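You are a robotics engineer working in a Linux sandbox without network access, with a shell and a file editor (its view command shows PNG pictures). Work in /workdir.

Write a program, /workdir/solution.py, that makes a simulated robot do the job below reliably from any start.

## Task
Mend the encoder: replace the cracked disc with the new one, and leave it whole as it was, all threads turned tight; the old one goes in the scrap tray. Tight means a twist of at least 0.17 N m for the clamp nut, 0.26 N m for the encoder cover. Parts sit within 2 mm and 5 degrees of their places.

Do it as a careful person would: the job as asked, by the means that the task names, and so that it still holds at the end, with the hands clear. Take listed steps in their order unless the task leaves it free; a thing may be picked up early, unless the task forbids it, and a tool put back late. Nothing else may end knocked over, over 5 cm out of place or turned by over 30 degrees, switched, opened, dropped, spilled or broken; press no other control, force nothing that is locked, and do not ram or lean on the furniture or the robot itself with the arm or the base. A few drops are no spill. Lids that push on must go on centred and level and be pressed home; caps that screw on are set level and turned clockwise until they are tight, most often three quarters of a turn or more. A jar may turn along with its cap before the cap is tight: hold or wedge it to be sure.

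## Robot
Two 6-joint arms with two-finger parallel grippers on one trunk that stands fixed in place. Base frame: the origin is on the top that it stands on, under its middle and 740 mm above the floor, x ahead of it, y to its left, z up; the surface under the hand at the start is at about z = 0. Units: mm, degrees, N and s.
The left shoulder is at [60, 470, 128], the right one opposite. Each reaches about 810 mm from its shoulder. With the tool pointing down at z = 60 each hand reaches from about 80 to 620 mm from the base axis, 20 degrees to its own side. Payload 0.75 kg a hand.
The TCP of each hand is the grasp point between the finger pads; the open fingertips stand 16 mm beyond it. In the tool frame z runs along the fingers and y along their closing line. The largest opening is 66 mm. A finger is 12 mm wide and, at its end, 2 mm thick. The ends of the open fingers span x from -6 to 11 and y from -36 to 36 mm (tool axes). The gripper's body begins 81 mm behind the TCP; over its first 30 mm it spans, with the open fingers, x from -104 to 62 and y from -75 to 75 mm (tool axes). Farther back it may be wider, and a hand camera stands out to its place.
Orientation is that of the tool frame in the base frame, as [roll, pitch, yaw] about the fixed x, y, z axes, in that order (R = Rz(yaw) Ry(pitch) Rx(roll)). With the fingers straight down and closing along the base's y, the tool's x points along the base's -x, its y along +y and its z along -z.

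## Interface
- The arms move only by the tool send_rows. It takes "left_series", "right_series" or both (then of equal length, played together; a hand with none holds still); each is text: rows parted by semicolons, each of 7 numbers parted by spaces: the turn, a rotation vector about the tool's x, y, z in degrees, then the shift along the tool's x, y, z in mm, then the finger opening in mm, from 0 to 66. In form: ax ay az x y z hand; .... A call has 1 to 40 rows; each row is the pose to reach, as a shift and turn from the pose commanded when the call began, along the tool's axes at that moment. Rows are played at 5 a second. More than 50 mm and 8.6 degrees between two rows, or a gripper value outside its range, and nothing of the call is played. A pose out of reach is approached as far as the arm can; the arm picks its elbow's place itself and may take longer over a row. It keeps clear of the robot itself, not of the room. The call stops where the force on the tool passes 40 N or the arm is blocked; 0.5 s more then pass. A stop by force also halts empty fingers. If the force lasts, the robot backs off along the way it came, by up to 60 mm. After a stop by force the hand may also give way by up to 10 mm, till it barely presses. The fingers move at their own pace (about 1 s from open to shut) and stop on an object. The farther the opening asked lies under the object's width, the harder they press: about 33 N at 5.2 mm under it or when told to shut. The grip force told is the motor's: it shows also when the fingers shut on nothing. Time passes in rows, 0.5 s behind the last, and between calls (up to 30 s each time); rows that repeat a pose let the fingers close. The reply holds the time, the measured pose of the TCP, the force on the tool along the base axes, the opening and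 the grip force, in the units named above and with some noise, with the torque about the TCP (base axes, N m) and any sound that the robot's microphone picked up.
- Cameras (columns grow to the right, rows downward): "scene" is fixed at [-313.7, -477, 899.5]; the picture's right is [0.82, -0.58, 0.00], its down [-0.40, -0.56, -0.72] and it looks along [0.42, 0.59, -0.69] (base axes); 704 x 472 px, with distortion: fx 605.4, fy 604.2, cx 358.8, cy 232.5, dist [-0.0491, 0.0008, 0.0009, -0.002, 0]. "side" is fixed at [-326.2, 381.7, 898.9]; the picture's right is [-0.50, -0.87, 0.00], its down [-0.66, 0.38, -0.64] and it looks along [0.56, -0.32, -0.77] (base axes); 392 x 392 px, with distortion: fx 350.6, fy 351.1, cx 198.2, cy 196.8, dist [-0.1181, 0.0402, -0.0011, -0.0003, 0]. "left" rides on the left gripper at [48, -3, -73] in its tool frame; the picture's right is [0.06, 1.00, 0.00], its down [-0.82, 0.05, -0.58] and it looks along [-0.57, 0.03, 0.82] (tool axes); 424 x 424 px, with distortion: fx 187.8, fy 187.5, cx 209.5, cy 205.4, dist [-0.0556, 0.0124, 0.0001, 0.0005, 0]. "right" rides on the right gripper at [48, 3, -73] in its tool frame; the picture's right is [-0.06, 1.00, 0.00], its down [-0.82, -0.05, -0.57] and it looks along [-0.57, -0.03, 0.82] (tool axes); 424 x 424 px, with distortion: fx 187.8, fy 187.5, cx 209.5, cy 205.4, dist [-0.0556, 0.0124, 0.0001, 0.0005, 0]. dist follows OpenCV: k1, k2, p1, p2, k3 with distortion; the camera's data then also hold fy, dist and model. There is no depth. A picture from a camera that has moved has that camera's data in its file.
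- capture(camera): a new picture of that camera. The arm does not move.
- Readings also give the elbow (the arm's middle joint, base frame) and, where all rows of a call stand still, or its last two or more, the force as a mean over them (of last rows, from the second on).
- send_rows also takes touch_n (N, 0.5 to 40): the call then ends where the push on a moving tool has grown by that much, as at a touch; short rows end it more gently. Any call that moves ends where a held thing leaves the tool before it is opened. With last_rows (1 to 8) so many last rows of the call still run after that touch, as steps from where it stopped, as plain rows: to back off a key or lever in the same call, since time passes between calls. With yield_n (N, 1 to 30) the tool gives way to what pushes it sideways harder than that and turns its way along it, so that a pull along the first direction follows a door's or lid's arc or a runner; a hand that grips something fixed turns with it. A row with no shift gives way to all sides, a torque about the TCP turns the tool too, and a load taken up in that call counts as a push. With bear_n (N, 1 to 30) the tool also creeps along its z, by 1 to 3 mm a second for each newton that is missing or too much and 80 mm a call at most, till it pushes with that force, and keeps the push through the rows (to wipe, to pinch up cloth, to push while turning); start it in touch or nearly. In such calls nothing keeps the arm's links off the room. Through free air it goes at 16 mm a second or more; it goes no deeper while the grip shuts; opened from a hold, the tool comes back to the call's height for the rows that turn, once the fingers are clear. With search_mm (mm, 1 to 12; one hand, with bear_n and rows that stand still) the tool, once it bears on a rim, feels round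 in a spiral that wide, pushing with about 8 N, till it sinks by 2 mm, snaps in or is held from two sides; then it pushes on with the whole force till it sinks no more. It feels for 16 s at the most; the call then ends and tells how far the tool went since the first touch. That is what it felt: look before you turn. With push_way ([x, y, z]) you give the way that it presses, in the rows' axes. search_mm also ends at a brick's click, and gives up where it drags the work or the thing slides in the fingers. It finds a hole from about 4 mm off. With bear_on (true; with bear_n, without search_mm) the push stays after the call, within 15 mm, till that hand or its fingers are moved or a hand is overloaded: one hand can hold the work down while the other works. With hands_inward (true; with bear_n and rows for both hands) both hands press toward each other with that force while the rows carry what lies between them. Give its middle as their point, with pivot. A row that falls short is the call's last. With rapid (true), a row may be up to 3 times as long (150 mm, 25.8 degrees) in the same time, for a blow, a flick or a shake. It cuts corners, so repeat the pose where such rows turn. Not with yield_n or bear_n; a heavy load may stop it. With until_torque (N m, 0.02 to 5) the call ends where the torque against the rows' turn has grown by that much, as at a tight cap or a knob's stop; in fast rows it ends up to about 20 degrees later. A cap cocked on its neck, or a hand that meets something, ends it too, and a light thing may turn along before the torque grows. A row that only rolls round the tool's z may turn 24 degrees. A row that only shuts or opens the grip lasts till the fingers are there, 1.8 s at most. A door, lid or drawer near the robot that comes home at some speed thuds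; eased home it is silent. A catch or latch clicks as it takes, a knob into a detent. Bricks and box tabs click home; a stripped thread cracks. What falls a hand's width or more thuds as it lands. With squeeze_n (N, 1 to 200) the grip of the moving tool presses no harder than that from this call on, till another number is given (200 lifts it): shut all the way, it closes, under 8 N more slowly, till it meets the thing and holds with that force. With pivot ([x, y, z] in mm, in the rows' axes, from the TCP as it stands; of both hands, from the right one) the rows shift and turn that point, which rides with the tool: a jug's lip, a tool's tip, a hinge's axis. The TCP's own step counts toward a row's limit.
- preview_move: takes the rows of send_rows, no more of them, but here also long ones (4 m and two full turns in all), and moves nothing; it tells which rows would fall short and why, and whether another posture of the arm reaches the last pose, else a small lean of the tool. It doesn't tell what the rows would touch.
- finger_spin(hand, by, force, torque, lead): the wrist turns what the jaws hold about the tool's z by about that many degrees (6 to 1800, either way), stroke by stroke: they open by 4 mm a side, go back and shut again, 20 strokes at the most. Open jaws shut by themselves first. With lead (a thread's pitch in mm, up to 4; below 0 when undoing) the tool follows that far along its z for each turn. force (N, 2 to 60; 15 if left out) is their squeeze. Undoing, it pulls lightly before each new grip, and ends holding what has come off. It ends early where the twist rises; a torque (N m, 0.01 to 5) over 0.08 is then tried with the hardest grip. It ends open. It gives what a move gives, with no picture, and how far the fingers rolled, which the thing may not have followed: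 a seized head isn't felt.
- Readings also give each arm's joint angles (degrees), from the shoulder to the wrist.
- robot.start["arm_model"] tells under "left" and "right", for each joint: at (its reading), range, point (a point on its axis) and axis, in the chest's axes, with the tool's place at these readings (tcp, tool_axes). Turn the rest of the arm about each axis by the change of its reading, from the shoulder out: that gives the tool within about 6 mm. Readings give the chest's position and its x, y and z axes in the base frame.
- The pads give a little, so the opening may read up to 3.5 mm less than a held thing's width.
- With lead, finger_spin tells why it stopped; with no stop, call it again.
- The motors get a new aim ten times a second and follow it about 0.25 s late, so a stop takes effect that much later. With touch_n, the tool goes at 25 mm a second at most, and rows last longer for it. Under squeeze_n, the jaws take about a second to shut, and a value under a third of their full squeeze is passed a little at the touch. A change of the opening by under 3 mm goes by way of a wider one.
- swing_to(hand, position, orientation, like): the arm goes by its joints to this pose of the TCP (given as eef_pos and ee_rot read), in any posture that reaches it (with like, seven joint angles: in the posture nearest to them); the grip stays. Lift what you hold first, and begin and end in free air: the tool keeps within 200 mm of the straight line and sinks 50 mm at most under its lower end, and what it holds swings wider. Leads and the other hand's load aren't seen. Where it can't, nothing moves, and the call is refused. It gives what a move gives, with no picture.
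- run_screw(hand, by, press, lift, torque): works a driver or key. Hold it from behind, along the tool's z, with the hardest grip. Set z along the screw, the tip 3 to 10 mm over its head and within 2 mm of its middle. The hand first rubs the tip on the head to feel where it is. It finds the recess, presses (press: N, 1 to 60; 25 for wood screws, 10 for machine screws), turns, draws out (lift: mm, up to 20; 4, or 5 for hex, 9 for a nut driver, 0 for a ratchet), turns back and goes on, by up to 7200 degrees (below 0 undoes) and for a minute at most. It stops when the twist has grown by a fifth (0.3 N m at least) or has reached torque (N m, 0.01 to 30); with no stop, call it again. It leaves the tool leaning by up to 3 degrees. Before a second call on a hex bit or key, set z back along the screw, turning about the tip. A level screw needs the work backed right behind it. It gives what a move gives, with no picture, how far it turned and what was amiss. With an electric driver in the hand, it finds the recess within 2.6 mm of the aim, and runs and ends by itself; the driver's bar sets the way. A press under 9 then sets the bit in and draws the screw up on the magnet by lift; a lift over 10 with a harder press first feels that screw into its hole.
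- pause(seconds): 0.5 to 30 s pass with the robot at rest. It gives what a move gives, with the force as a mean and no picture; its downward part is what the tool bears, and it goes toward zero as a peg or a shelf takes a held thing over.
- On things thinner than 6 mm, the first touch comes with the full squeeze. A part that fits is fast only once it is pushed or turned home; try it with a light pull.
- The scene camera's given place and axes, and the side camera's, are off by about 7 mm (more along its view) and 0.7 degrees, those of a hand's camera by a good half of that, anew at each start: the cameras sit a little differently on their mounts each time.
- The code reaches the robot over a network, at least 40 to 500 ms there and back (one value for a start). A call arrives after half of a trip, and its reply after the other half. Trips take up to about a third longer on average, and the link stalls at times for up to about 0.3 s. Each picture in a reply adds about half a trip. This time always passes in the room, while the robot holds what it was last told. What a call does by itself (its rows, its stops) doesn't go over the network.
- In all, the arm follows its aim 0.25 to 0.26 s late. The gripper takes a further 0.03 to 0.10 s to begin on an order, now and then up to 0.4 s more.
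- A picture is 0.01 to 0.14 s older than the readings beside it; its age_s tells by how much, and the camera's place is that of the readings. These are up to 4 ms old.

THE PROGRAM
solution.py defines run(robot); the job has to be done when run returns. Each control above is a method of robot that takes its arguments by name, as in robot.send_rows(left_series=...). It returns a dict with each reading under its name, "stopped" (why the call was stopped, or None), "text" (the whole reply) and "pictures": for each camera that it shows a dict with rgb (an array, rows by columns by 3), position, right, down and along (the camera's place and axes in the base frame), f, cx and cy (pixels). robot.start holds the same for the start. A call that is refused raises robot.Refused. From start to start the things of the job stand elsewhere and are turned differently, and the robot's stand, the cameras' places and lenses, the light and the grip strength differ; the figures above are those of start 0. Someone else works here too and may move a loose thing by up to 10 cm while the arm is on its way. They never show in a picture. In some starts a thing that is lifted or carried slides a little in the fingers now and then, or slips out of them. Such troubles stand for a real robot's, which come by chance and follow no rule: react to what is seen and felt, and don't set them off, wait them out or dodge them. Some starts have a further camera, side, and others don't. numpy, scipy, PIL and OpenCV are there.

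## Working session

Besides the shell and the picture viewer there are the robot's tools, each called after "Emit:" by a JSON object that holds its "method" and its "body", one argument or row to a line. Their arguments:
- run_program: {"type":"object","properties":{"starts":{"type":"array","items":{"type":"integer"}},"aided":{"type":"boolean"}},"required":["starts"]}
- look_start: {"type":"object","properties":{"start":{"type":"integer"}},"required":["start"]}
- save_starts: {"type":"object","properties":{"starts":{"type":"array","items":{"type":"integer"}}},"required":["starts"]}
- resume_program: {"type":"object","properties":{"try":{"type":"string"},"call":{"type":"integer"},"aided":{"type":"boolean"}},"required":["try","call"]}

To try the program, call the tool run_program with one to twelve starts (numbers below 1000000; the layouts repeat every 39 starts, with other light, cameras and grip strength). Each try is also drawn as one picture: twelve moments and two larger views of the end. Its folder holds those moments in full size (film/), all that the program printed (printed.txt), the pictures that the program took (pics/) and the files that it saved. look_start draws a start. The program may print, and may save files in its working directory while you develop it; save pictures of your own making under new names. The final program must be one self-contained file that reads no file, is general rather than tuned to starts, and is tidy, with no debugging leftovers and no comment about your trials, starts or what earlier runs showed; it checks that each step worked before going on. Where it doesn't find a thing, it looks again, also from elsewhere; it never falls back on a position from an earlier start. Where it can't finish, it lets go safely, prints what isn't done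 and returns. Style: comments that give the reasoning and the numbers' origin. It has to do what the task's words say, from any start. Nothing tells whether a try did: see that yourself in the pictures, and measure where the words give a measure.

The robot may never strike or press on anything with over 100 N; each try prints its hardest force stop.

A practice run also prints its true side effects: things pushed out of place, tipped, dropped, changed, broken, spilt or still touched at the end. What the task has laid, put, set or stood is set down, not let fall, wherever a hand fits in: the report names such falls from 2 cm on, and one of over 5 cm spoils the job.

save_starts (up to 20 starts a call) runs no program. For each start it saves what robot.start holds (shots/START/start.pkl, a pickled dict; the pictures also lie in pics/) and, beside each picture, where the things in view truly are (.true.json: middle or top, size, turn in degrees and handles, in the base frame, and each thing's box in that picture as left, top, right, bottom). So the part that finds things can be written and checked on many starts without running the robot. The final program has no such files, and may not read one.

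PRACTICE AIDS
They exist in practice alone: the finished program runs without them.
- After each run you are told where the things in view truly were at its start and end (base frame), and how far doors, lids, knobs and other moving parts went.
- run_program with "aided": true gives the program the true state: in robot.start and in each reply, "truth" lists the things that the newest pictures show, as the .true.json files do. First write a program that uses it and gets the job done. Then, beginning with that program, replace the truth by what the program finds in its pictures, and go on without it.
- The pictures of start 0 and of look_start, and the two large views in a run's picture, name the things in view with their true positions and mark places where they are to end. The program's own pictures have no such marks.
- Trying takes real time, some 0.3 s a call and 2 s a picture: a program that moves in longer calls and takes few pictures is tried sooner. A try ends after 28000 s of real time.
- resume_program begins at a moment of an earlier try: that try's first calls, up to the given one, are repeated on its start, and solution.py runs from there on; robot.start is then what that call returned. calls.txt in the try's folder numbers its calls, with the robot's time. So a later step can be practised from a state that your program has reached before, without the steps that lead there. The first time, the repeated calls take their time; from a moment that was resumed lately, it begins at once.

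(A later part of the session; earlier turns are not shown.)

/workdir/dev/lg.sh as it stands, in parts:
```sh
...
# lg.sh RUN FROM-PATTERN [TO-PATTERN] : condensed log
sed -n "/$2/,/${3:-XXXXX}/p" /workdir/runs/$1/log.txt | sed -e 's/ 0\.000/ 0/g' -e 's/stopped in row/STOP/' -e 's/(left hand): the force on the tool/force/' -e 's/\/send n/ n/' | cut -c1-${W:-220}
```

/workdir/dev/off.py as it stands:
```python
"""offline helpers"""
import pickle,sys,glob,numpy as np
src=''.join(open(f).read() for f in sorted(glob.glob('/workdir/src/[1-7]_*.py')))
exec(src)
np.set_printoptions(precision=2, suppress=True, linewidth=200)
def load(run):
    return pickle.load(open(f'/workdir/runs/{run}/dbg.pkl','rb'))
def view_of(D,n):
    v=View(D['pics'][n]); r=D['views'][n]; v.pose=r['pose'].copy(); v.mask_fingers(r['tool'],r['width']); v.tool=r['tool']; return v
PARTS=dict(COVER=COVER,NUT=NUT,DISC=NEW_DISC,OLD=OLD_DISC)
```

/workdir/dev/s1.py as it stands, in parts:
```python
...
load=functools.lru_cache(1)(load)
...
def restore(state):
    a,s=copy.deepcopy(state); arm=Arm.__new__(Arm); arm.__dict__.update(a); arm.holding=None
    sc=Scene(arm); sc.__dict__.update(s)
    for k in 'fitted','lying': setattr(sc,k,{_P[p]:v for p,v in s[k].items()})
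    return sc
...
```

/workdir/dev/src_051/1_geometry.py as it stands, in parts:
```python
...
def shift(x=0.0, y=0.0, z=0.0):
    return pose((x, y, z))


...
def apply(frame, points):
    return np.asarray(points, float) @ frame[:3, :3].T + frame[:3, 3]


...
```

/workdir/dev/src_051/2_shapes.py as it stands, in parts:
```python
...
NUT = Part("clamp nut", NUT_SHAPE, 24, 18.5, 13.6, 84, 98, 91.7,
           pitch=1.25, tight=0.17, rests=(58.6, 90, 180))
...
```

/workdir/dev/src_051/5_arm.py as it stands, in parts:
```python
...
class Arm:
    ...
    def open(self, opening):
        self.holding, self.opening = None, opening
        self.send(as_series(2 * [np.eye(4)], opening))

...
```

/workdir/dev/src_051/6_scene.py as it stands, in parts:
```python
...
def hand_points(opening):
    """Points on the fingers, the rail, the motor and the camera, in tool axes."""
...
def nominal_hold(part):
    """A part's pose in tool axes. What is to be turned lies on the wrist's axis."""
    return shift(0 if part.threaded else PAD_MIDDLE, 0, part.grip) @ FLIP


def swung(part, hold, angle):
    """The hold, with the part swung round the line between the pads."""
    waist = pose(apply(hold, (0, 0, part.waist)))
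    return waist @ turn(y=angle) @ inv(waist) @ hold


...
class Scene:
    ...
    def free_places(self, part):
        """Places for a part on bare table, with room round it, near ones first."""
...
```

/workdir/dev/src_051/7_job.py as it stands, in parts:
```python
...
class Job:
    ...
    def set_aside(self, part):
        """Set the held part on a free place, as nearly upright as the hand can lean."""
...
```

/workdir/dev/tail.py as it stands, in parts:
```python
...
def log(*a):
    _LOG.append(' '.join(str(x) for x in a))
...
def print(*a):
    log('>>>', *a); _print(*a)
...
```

View /tmp/m.png

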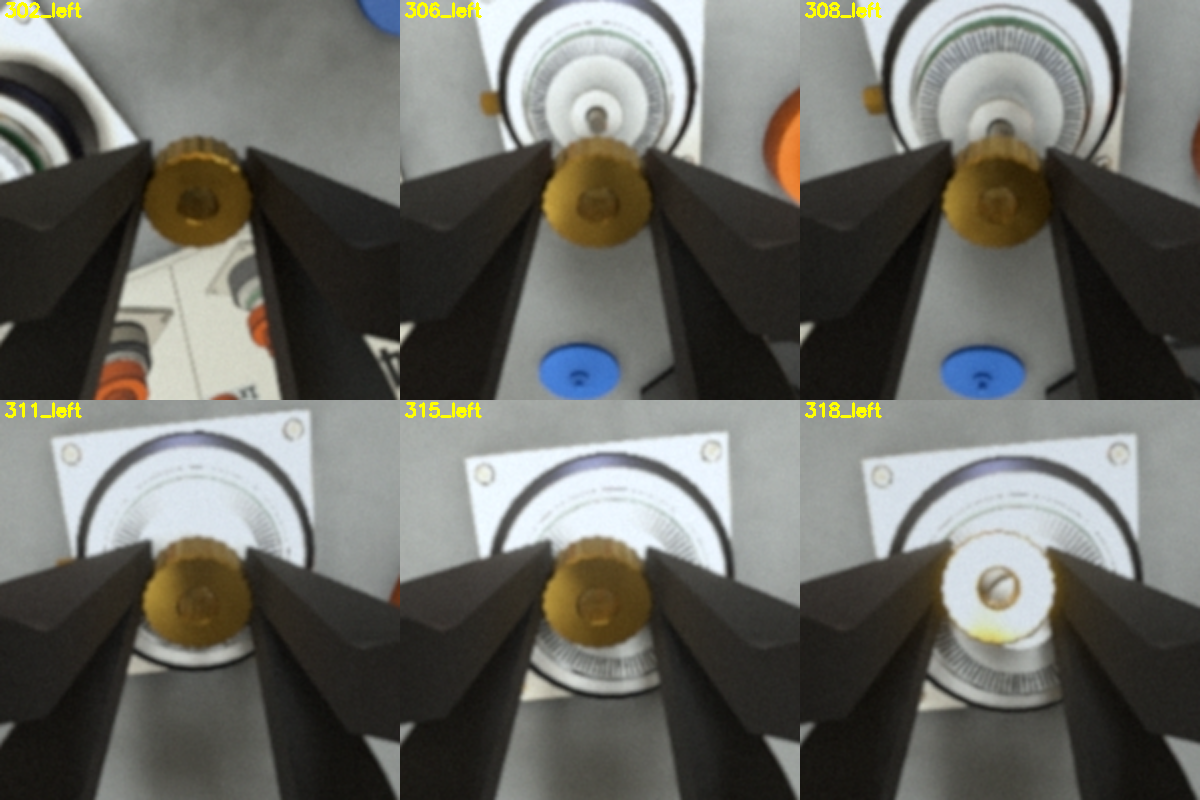

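Emit:
{"method": "run_program", "body": {
  "starts": [201],
  "aided": true
}}

```text
start 201: the program ran to its end; ended at 654 s after 337 calls; force stops 0; side effects: none; picture: runs/052_start201/film.png
truly, at the start (base frame, mm): new disc middle [190.0, 371.0, 17.0], turned 167.0 degrees; encoder cover middle [175.0, 140.0, 82.0], turned -90.0 degrees; encoder scrap top [215.0, -90.0, 4.0], turned -90.0 degrees; card tray left back ear middle [234.0, -558.0, 2.0], turned to 0.0 degrees (shut 90.0, open 0.0); disc carrier middle [217.0, 393.0, 11.0], turned -64.0 degrees; card tray left inner wall middle [145.0, -488.0, 2.0], turned to 0.0 degrees (shut 90.0, open 0.0); leaflet middle [474.0, -680.0, 133.0], turned -90.0 degrees; card tray left wall top middle [145.0, -520.0, 2.0], turned to 0.0 degrees (shut 90.0, open 0.0); card tray left outer wall middle [145.0, -552.0, 2.0], turned to 0.0 degrees (shut 90.0, open 0.0); card tray back wall middle [236.0, -680.0, 2.0], turned to 0.0 degrees (shut 90.0, open 0.0); card tray middle [145.0, -680.0, 2.0], turned -90.0 degrees; blue impeller middle [50.0, -320.0, 23.0], turned -79.0 degrees; red impeller middle [320.0, -770.0, 23.0], turned -90.0 degrees; leaflet middle [401.0, 87.0, 133.0], turned -95.0 degrees
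truly, at the end (base frame, mm): new disc middle [175.0, 140.0, 76.0], turned 115.0 degrees; clamp nut middle [226.0, 318.0, 10.0], turned -66.0 degrees; encoder cover middle [29.0, 186.0, 28.0], turned -150.0 degrees; cracked disc middle [214.0, -74.0, 12.0], turned -92.0 degrees; encoder scrap top [215.0, -90.0, 4.0], turned -90.0 degrees; disc carrier middle [217.0, 393.0, 11.0], turned -64.0 degrees; card tray left back ear middle [234.0, -558.0, 2.0], turned to 0.0 degrees (shut 90.0, open 0.0); card tray left inner wall middle [145.0, -488.0, 2.0], turned to 0.0 degrees (shut 90.0, open 0.0); leaflet middle [474.0, -680.0, 133.0], turned -90.0 degrees; card tray left wall top middle [145.0, -520.0, 2.0], turned to 0.0 degrees (shut 90.0, open 0.0); card tray left outer wall middle [145.0, -552.0, 2.0], turned to 0.0 degrees (shut 90.0, open 0.0); card tray back wall middle [236.0, -680.0, 2.0], turned to 0.0 degrees (shut 90.0, open 0.0); leaflet middle [401.0, 87.0, 133.0], turned -95.0 degrees; card tray middle [145.0, -680.0, 2.0], turned -90.0 degrees; blue impeller middle [50.0, -320.0, 23.0], turned -79.0 degrees; red impeller middle [320.0, -770.0, 23.0], turned -90.0 degrees
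truly, parts that move: card tray left back ear turns from 90 (shut) to 0 (open) degrees: 0 at the start, 0 to 0 on the way, 0 at the end; card tray left inner wall turns from 90 (shut) to 0 (open) degrees: 0 at the start, 0 to 0 on the way, 0 at the end; card tray left wall top turns from 90 (shut) to 0 (open) degrees: 0 at the start, 0 to 0 on the way, 0 at the end; card tray left outer wall turns from 90 (shut) to 0 (open) degrees: 0 at the start, 0 to 0 on the way, 0 at the end; card tray back wall turns from 90 (shut) to 0 (open) degrees: 0 at the start, 0 to 0 on the way, 0 at the end
Mishap: the clamp nut slipped out of the fingers.
Mishap: the arm was held up: something is in its way.
Mishap: the arm was held up: something is in its way.
Mishap: the fingers met something on their way to the clamp nut.
Mishap: the fingers met something on their way to the clamp nut.
Mishap: the arm was held up: something is in its way.
Mishap: the fingers met something on their way to the clamp nut.
Mishap: the fingers met something on their way to the clamp nut.
Not done: screw on the clamp nut, screw on the cover.
calls 337 pics 67 time 653.6 cpu 41
```

```bash
cd /workdir; L=runs/052_start201/log.txt; grep -n "offsets" $L | cut -c1-260; n=$(grep -n "slipped" $L | head -1 | cut -d: -f1); sed -n "$((n-6)),$((n+62))p" $L | sed -e 's/ 0\.000/ 0/g' -e 's/stopped in row/STOP/' -e 's/(left hand): the force on the tool/force/' | cut -c1-200
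```

```text
35:   offsets [-0.    0.38 -0.06 -0.02 -3.03  0.17] stand [186.09 137.09  -4.94] leaflet (array([318.  ,  84.  ,  -4.94]), np.float64(-5.5)) tray [228. -92.] carrier [234. 396.] lying {'new disc': array([202.57, 369.45,  -0.16])}
c216 t381.9 pick_up/close_on/send n3 [0.000 0 0 0 0 0 0]  [200.1, 270.4, 17.5] q6 0.3 F [1.3, -2.3, 4.4] Mz -0.06 w 23.8 33.1  
=== lift clamp nut [ 0.   0.  18.5] (call 216)
   truth clamp nut [197.0, 262.0, 34.0] tilt 0 yaw 6.0
c217 t383.9 lift/go/send n7 [0.095 -1.519 0.121 -4.653 -0.287 -31.758 0]  [200.1, 269.9, 41.9] q6 0.4 F [0.1, -0.4, -3.3] Mz -0.05 w 23.8 33.3  
   truth clamp nut [226.0, 318.0, 10.0] tilt 180 yaw -66.0
c218 t386.2 move/go/send n9 [0.036 -0.123 0.070 6.947 -0.126 -130.526 0]  [199.0, 270.9, 170.6] q6 0.1 F [1.3, -1.2, 0.8] Mz -0.04 w 0.0 24.1 STOP 9 (left hand): the held thing left the tool; the comm
>>> Mishap: the clamp nut slipped out of the fingers.
=== back_off (call 218)
c219 t387.5 back_off/open/send n2 [0.000 0 0 0 0 0 16.000]  [199.2, 271.2, 170.4] q6 0.1 F [-0.1, -0.1, 0.2] Mz -0.02 w 16.0 0.0  
=== fetch clamp nut (call 219)
c220 t389.0 fetch/open/send n2 [0.000 0 0 0 0 0 40.000]  [198.7, 270.9, 170.3] q6 0.1 F [-0.6, -0.6, 0.5] Mz 0.03 w 40.1 0.1  
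   spot p51 clamp nut ('0.94', array([237.51, 317.38,  13.77]), array([ 0.,  0., -1.])) [(0.94, 179, array([238., 317.])), (0.7, 0, array([237., 317.])), (0.63, 58, array([245., 324.])), (0.58, 58, ar
=== turn_up clamp nut (call 221)
=== pick_up clamp nut  (call 221)
c222 preview left hand would fall short: row 8 (row 8: the arm would meet the robot's body; short by 5.0 mm and 0.0 degrees; no clear posture reaches the last pose from here
c224 t393.5 travel/roll/send n8 [0 0 -141.886 0 0 -0.000 40]  [198.1, 271.8, 169.3] q6 141.0 F [0.4, -0.9, -0.2] Mz -0.06 w 40.1 0.1  
c225 t399.4 move/go/send n26 [27.018 -41.818 62.033 -45.873 3.357 -2.038 40.000]  [198.3, 316.6, 173.3] q6 118.5 F [1.6, -2.9, 0.3] Mz 0.01 w 40.1 0.1  
      move miss [1.73 2.41 0.11] tilt 0.44 within 6.0
c226 t402.9 move/go/send n14 [0.215 -1.203 0.395 87.988 -6.856 89.719 40.000]  [203.0, 312.8, 48.4] q6 142.4 F [0.0, -1.3, 0.1] Mz 0.03 w 40.1 0.1  
      move miss [1.98 0.83 1.77] tilt 0.47 within 6.0
   fit p52 fit_lying NUT m=0.68 at [240.69 321.52  12.01] d [ 3.18  4.14 -1.76] rot [-0.16  0.4   0.  ] tilt 179.6
      others [(0.68, 179, array([241., 322.])), (0.5, 90, array([224., 314.])), (0.48, 90, array([248., 326.]))]
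c228 t405.0 move/go/send n3 [-0.627 1.052 -1.132 -3.874 1.837 2.439 40.000]  [205.6, 317.4, 49.0] q6 141.7 F [0.3, -3.1, -1.9] Mz 0.02 w 40.1 0.0  
c229 t406.4 move/go/send n3 [0.957 0.347 -1.323 -1.028 -7.355 -2.574 40.000]  [207.1, 315.0, 50.1] q6 141.7 F [-1.6, 0.1, -3.1] Mz 0.09 w 40.1 0.1  
      move miss [-0.46 -0.74 -0.59] tilt 0.29 within 2
c230 t410.7 lower/go/send n20 [-1.063 -0.697 1.397 3.117 6.349 49.757 40.000] {'touch_n': 8} [232.1, 324.4, 22.6] q6 147.0 F [1.5, -2.7, -1.2] Mz -0.01 w 39.8 0.0 STOP 17 force changed by as much as w
c231 t411.9 lower/go/send n5 [0.346 0.475 -0.141 -0.132 -0.576 7.045 40.000] {'touch_n': 8} [232.1, 324.3, 22.5] q6 146.9 F [-0.8, -1.8, 0.8] Mz 0.03 w 40.1 0.5 STOP 3 force changed by as much as was 
   fit p53 fit_lying NUT m=0.70 at [236.85 320.68  14.98] d [-3.84 -0.84  2.96] rot [-0.03  0.5  -0.  ] tilt 179.1
      others [(0.72, 179, array([237., 321.])), (0.44, 0, array([236., 320.])), (0.39, 58, array([243., 314.]))]
c233 t414.3 move/go/send n3 [1.289 0.945 0.188 -2.314 -0.989 0.345 40.000]  [232.5, 324.2, 23.4] q6 145.7 F [-0.3, -4.2, -2.0] Mz -0.01 w 40.1 0.1  
c234 t415.6 move/go/send n3 [-0.467 -0.631 0.192 0.152 0.247 2.344 40.000]  [233.2, 325.8, 22.7] q6 146.0 F [-0.1, 1.7, 1.3] Mz -0.07 w 40.1 0.0  
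c235 t416.9 move/go/send n3 [0.407 0.160 -0.470 1.159 -5.486 -0.265 40.000]  [233.4, 325.5, 22.5] q6 146.3 F [-8.3, 4.4, 11.7] Mz 0.02 w 40.8 2.8  
c236 t418.1 move/go/send n3 [-0.382 0.011 0.888 1.685 5.543 2.934 40.000]  [233.6, 325.6, 22.6] q6 146.6 F [-9.9, -2.3, 17.1] Mz 0.39 w 40.5 2.2  
>>> Mishap: the arm was held up: something is in its way.
=== back_off (call 236)
c237 t419.8 back_off/open/send n2 [0.000 0 0 0 0 0 56.500]  [233.7, 324.7, 22.7] q6 146.5 F [0.1, -1.6, -0.5] Mz 0.03 w 55.8 0.1  
c238 t422.1 back_off/go/send n8 [0.635 0.651 -0.872 -34.925 -3.637 -35.518 56.500]  [233.5, 324.3, 65.4] q6 133.5 F [-0.7, 0.4, -3.6] Mz -0.06 w 56.1 0.2  
c239 t425.4 back_off/go/send n13 [-0.959 1.121 0.003 -77.548 5.687 -76.256 56.500]  [229.4, 329.3, 172.6] q6 111.0 F [-0.8, 0.5, -1.9] Mz -0.02 w 56.1 0.1  
=== fetch clamp nut (call 239)
c240 t426.6 fetch/open/send n2 [0.000 0 0 0 0 0 40.000]  [229.4, 329.2, 172.7] q6 111.0 F [-0.1, 0.4, -2.6] Mz 0.02 w 40.1 0.1  
c241 t428.5 travel/roll/send n6 [0 0 111.144 0 0 -0.000 40]  [229.5, 328.9, 173.1] q6 0.1 F [-1.1, 2.7, -2.1] Mz 0.04 w 40.1 0.1  
c242 t433.1 move/go/send n20 [47.118 4.421 -46.192 1.205 -5.302 1.810 40.000]  [228.2, 328.0, 171.5] q6 -0.2 F [1.9, -2.5, 1.6] Mz 0.05 w 40.1 0.1  
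      move miss [0.2 0.1 0. ] tilt 0.39 within 6.0
   spot p54 clamp nut ('0.79', array([237.65, 316.4 ,  14.16]), array([-0.01, -0.  , -1.  ])) [(0.73, 179, array([238., 316.])), (0.72, 179, array([238., 316.])), (0.7, 0, array([237., 317.])), (0.64,
=== turn_up clamp nut (call 243)
=== pick_up clamp nut  (call 243)
c244 preview left hand would fall short: row 8 (row 8: the arm would meet the robot's body; short by 3.0 mm and 0.0 degrees; no clear posture reaches the last pose from here
c246 t437.6 travel/roll/send n7 [0 0 -138.432 0 0 -0.000 40]  [227.8, 329.1, 171.3] q6 137.6 F [-0.6, -0.7, -0.1] Mz -0.01 w 40.1 0.0  
c247 t444.1 move/go/send n29 [36.411 -37.084 82.101 4.502 28.586 -0.824 40.000]  [201.0, 320.7, 173.4] q6 110.1 F [0.5, -2.1, 0.4] Mz 0.07 w 40.1 0.0  
      move miss [-0.82 -0.43  0.85] tilt 0.07 within 6.0
c248 t447.9 move/go/send n16 [-0.044 -1.267 -0.096 85.524 -5.426 89.710 40.000]  [204.9, 317.9, 52.3] q6 138.0 F [-0.1, -1.2, 2.3] Mz 0.05 w 40.1 0.0  
      move miss [-1.76 -0.26  0.59] tilt 0.68 within 6.0
   fit p55 fit_lying NUT m=0.72 at [239.13 320.63  12.61] d [ 1.48  4.23 -1.56] rot [ 0.1   0.31 -0.  ] tilt 179.0
      others [(0.73, 179, array([239., 321.])), (0.49, 90, array([220., 318.])), (0.48, 90, array([249., 324.]))]
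c250 t450.0 move/go/send n3 [-0.341 1.197 -0.947 0.302 3.205 0.937 40.000]  [204.7, 321.0, 49.5] q6 138.0 F [-1.6, -3.9, -1.8] Mz -0.03 w 40.1 0.1  
      move miss [ 0.58 -0.46  0.08] tilt 0.51 within 2
c251 t453.9 lower/go/send n19 [-0.505 -0.354 0.225 2.680 -0.170 46.537 40.000] {'touch_n': 8} [229.5, 325.5, 22.3] q6 145.2 F [0.1, -0.6, -0.5] Mz -0.04 w 39.8 0.0 STOP 16 force changed by as much as 
c252 t455.2 lower/go/send n6 [0.153 0.058 -0.271 -1.908 -1.153 7.619 40.000] {'touch_n': 8} [229.5, 325.6, 22.3] q6 145.1 F [0.0, -1.0, -0.3] Mz -0.04 w 39.8 0.1 STOP 3 force changed by as much as was
   fit p56 fit_lying NUT m=0.72 at [236.85 320.35  14.51] d [-2.28 -0.28  1.91] rot [0.34 0.11 0.  ] tilt 178.8
      others [(0.65, 179, array([237., 320.])), (0.45, 0, array([236., 320.])), (0.41, 90, array([228., 330.]))]
c254 t457.7 move/go/send n4 [0.173 0.039 0.860 -2.093 -0.230 5.277 40.000]  [229.3, 325.1, 22.3] q6 144.7 F [-19.2, 1.1, 18.8] Mz 0.4 w 40.8 2.7  
>>> Mishap: the arm was held up: something is in its way.
=== back_off (call 254)
c255 t458.9 back_off/open/send n2 [0.000 0 0 0 0 0 56.800]  [231.2, 319.5, 22.6] q6 144.6 F [-9.5, -3.9, 8.0] Mz 0.32 w 56.4 0.1  
c256 t461.6 back_off/go/send n10 [0.469 0.668 -1.014 -35.151 -3.060 -34.416 56.800]  [232.8, 326.5, 66.2] q6 128.5 F [-1.1, -0.3, -3.4] Mz -0.05 w 56.8 0.1  
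c257 t465.1 back_off/go/send n14 [-0.699 1.334 -0.638 -76.187 7.436 -76.561 56.800]  [230.3, 330.5, 172.4] q6 103.1 F [-1.0, -1.1, -3.2] Mz -0.04 w 56.8 0.1  
=== fetch clamp nut (call 257)
c258 t466.5 fetch/open/send n2 [0.000 0 0 0 0 0 40.000]  [230.3, 330.4, 173.1] q6 103.1 F [-0.3, 0.9, -2.5] Mz -0.07 w 39.8 0.1  
c259 t468.4 travel/roll/send n6 [0 0 103.316 0 0 -0.000 40]  [230.3, 331.9, 173.9] q6 0.3 F [0.4, 2.0, -2.3] Mz 0.0 w 39.8 0.0  
```

```bash
cd /workdir; cat > dev/s3.py <<'EOF'
exec(open('/workdir/dev/s1.py').read().split('def one')[0])
D=load('052_start201'); sc=restore(D['snap'][221])
print('table',sc.table,'carrier',sc.carrier)
for n in range(52,68):
    if n in D['views']:
        T=D['views'][n]['tool']; P=apply(T,hand_points(40)); k=P[:,2].argmin()
        fs=[f for f in D['fits'] if f['pic']==n and f['who']=='fit_lying']
        if T[2,3]<35: print(n,'tcp',T[:3,3],'z',T[:3,2],'y',T[:3,1],'lowest',P[k],hand_points(40)[k],'nut',fs and fs[0]['frame'][:3,3])
EOF
python dev/s3.py; L=runs/052_start201/log.txt; grep -B3 "met something" $L | grep -v "^--" | sed -e 's/ 0\.000/ 0/g' -e 's/stopped in row/STOP/' | cut -c1-175; python dev/show.py 052_start201 52 53 56 -z 1
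```

```text
table -4.941070332013643 carrier [234. 396.]
53 tcp [228.15 316.59  14.49] z [ 0.66  0.25 -0.71] y [-0.35  0.94  0.01] lowest [240.78 297.93  -2.25] [  8.  -22.   15.5] nut [236.85 320.68  14.98]
56 tcp [224.03 318.49  14.35] z [ 0.68  0.13 -0.72] y [-0.18  0.98  0.01] lowest [232.81 297.81  -2.49] [  8.  -22.   15.5] nut [236.85 320.35  14.51]
63 tcp [225.92 317.7   14.55] z [ 0.68  0.12 -0.72] y [-0.17  0.99  0.01] lowest [234.59 297.    -2.32] [  8.  -22.   15.5] nut [236.58 320.75  14.87]
c268 t491.5 move/go/send n3 [-0.311 0.051 1.063 3.515 1.496 1.097 40.000]  [205.8, 328.4, 49.5] q6 133.8 F [-0.2, -1.0, 0.9] Mz 0.01 w 39.8 0.0  
      move miss [-0.41  1.08  0.82] tilt 0.05 within 2
c269 t492.9 lower/go/send n19 [0.858 -0.438 -0.704 -2.187 -9.059 44.135 40.000] {'touch_n': 8} [209.3, 329.3, 45.1] q6 135.6 F [-1.4, -0.4, 1.8] Mz 0.03 w 39.8 0.0  ["left han
>>> Mishap: the fingers met something on their way to the clamp nut.
c282 t525.6 move/go/send n3 [-0.529 0.123 -1.583 -1.619 5.869 -0.345 40.000]  [206.4, 328.7, 49.7] q6 134.3 F [0.1, -3.7, -2.7] Mz -0.13 w 39.8 0.0  
      move miss [-0.6   1.49  1.41] tilt 0.13 within 2
c283 t526.9 lower/go/send n19 [0.248 -0.191 -0.084 0.950 -7.411 45.276 40.000] {'touch_n': 8} [209.8, 332.1, 44.5] q6 135.8 F [-1.3, 0.1, 1.2] Mz 0.04 w 39.8 0.0  ["left hand 
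>>> Mishap: the fingers met something on their way to the clamp nut.
c316 t602.0 move/go/send n3 [-0.070 0.629 -1.600 1.673 4.212 0.887 40.000]  [205.1, 327.4, 50.6] q6 133.3 F [0.2, -1.3, -0.1] Mz -0.06 w 40.1 0.1  
      move miss [-0.63  0.11 -0.14] tilt 0.31 within 2
c317 t603.4 lower/go/send n19 [0.428 -0.454 0.076 -0.209 -8.198 45.257 40.000] {'touch_n': 8} [208.9, 328.4, 44.8] q6 134.9 F [-0.7, -0.2, 1.8] Mz 0.05 w 40.1 0.1  ["left hand
>>> Mishap: the fingers met something on their way to the clamp nut.
c331 t637.0 move/go/send n3 [0.081 0.058 0.772 3.229 -1.357 0.752 40.000]  [206.4, 329.0, 49.3] q6 133.6 F [0.3, -0.9, 1.9] Mz 0.05 w 40.1 0.1  
      move miss [-0.46  1.62  1.12] tilt 0.46 within 2
c332 t638.5 lower/go/send n19 [1.024 -0.459 -0.433 -1.663 -8.450 43.604 40.000] {'touch_n': 8} [210.0, 328.5, 44.3] q6 135.8 F [-0.4, -0.4, 2.8] Mz 0.07 w 40.1 0.0  ["left han
>>> Mishap: the fingers met something on their way to the clamp nut.
```

View /tmp/m.png

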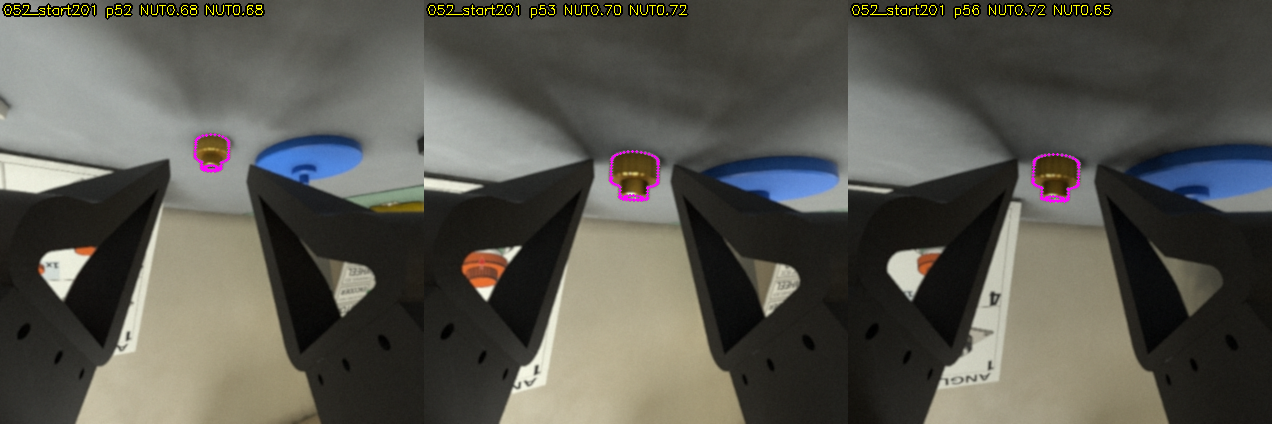

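```bash
cd /workdir; L=runs/052_start201/log.txt; grep "^c269 \|^c283 " $L | cut -c150-420; grep -n "preview" $L | tail -8 | cut -c1-150; python - <<'EOF'
exec(open('/workdir/dev/s1.py').read().split('def one')[0])
# would set_aside find room for a nut that has swung in the fingers?
D=load('052_start201'); k=[c for c in D['snap'] if c<=216][-1]; sc=restore(D['snap'][k]); sc.bare=D['bare']
job=Job.__new__(Job); job.arm=sc.arm; job.scene=sc; job.failed_rolls=[]; sc.arm.holding=NUT
class R:
    Refused=ValueError
    def preview_move(s,**k): return dict(text='')
sc.arm.robot=R(); sc.lying.pop(NUT,None)
job.set_down=lambda part,frame,roll,rest=0: ('ok',frame[:2,3],roll,rest)
print(len(sc.free_places(NUT)))
for dz,dx in (0,0),(-3,0),(-4,-4),(-6,3),(-8,0):
  for sw in -40,-32,32,40:
    sc.in_hand=shift(dx,0,dz)@swung(NUT,nominal_hold(NUT),sw)
    try: r=job.set_aside(NUT)
    except Trouble as e: r=e
    print(dz,dx,sw,r)
EOF
```

```text
.03 w 39.8 0.0  ["left hand out of reach, approached as far as the arm can: row 4 (row 4: the arm would meet the robot's body; short by 6.0 mm and 0.0 degrees)"]
4 w 39.8 0.0  ["left hand out of reach, approached as far as the arm can: row 3 (row 3: the arm would meet the robot's body; short by 4.0 mm and 0.0 degrees)"]
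416:c222 preview left hand would fall short: row 8 (row 8: the arm would meet the robot's body; short by 5.0 mm and 0.0 degrees; no clear posture reac
448:c244 preview left hand would fall short: row 8 (row 8: the arm would meet the robot's body; short by 3.0 mm and 0.0 degrees; no clear posture reac
523:c291 preview left hand would fall short: row 8 (row 8: the arm would meet the robot's body; short by 3.0 mm and 0.0 degrees; no clear posture reac
12
0 0 -40 ('ok', array([212., 260.]), 100, np.float64(-0.0))
0 0 -32 ('ok', array([212., 260.]), 90, np.float64(-0.0))
0 0 32 ('ok', array([212., 260.]), 0, np.float64(0.0))
0 0 40 ('ok', array([212., 260.]), 0, np.float64(0.0))
-3 0 -40 ('ok', array([212., 260.]), 100, np.float64(-0.0))
-3 0 -32 ('ok', array([212., 260.]), 90, np.float64(-0.0))
-3 0 32 ('ok', array([212., 260.]), 0, np.float64(16.0))
-3 0 40 ('ok', array([212., 260.]), 0, np.float64(0.0))
-4 -4 -40 ('ok', array([212., 260.]), 100, np.float64(-0.0))
-4 -4 -32 ('ok', array([212., 260.]), 80, np.float64(-0.0))
-4 -4 32 there is no room for the clamp nut
-4 -4 40 there is no room for the clamp nut
-6 3 -40 there is no room for the clamp nut
-6 3 -32 there is no room for the clamp nut
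-6 3 32 there is no room for the clamp nut
-6 3 40 there is no room for the clamp nut
-8 0 -40 there is no room for the clamp nut
-8 0 -32 there is no room for the clamp nut
-8 0 32 there is no room for the clamp nut
-8 0 40 there is no room for the clamp nut
```

```bash
cd /workdir; python - <<'EOF'
import glob,re,collections
C=collections.Counter()
for f in sorted(glob.glob('runs/02[6-9]_*/log.txt')+glob.glob('runs/045_*/log.txt')+glob.glob('runs/052_*/log.txt')):
    s=open(f).read()
    for m in re.finditer(r'=== put_on ([a-z ]+) \(call \d+\)\n(.*?)(?=\n===)',s,re.S):
        k=(m[1],'felt' if 'feel_down' in m[2] else 'direct', (re.findall(r'Mishap: (.*)',m[2]) or ['ok'])[0]); C[k]+=1
        if 'feel_down' in m[2]: print(f,k)
for k,v in sorted(C.items()): print(k,v)
EOF
```

```text
runs/026_start12/log.txt ('new disc', 'felt', 'ok')
runs/029_start5/log.txt ('new disc', 'felt', 'ok')
runs/045_start101/log.txt ('cover', 'felt', 'ok')
runs/045_start104/log.txt ('cover', 'felt', 'ok')
runs/045_start107/log.txt ('clamp nut', 'felt', 'ok')
runs/045_start109/log.txt ('clamp nut', 'felt', "the clamp nut didn't slide on.")
('clamp nut', 'direct', 'ok') 41
('clamp nut', 'felt', 'ok') 1
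('clamp nut', 'felt', "the clamp nut didn't slide on.") 1
('cover', 'direct', 'ok') 39
('cover', 'direct', 'the cover has slid in the fingers.') 2
('cover', 'felt', 'ok') 2
('new disc', 'direct', 'ok') 41
('new disc', 'direct', 'the new disc has slid in the fingers.') 2
('new disc', 'felt', 'ok') 2
```

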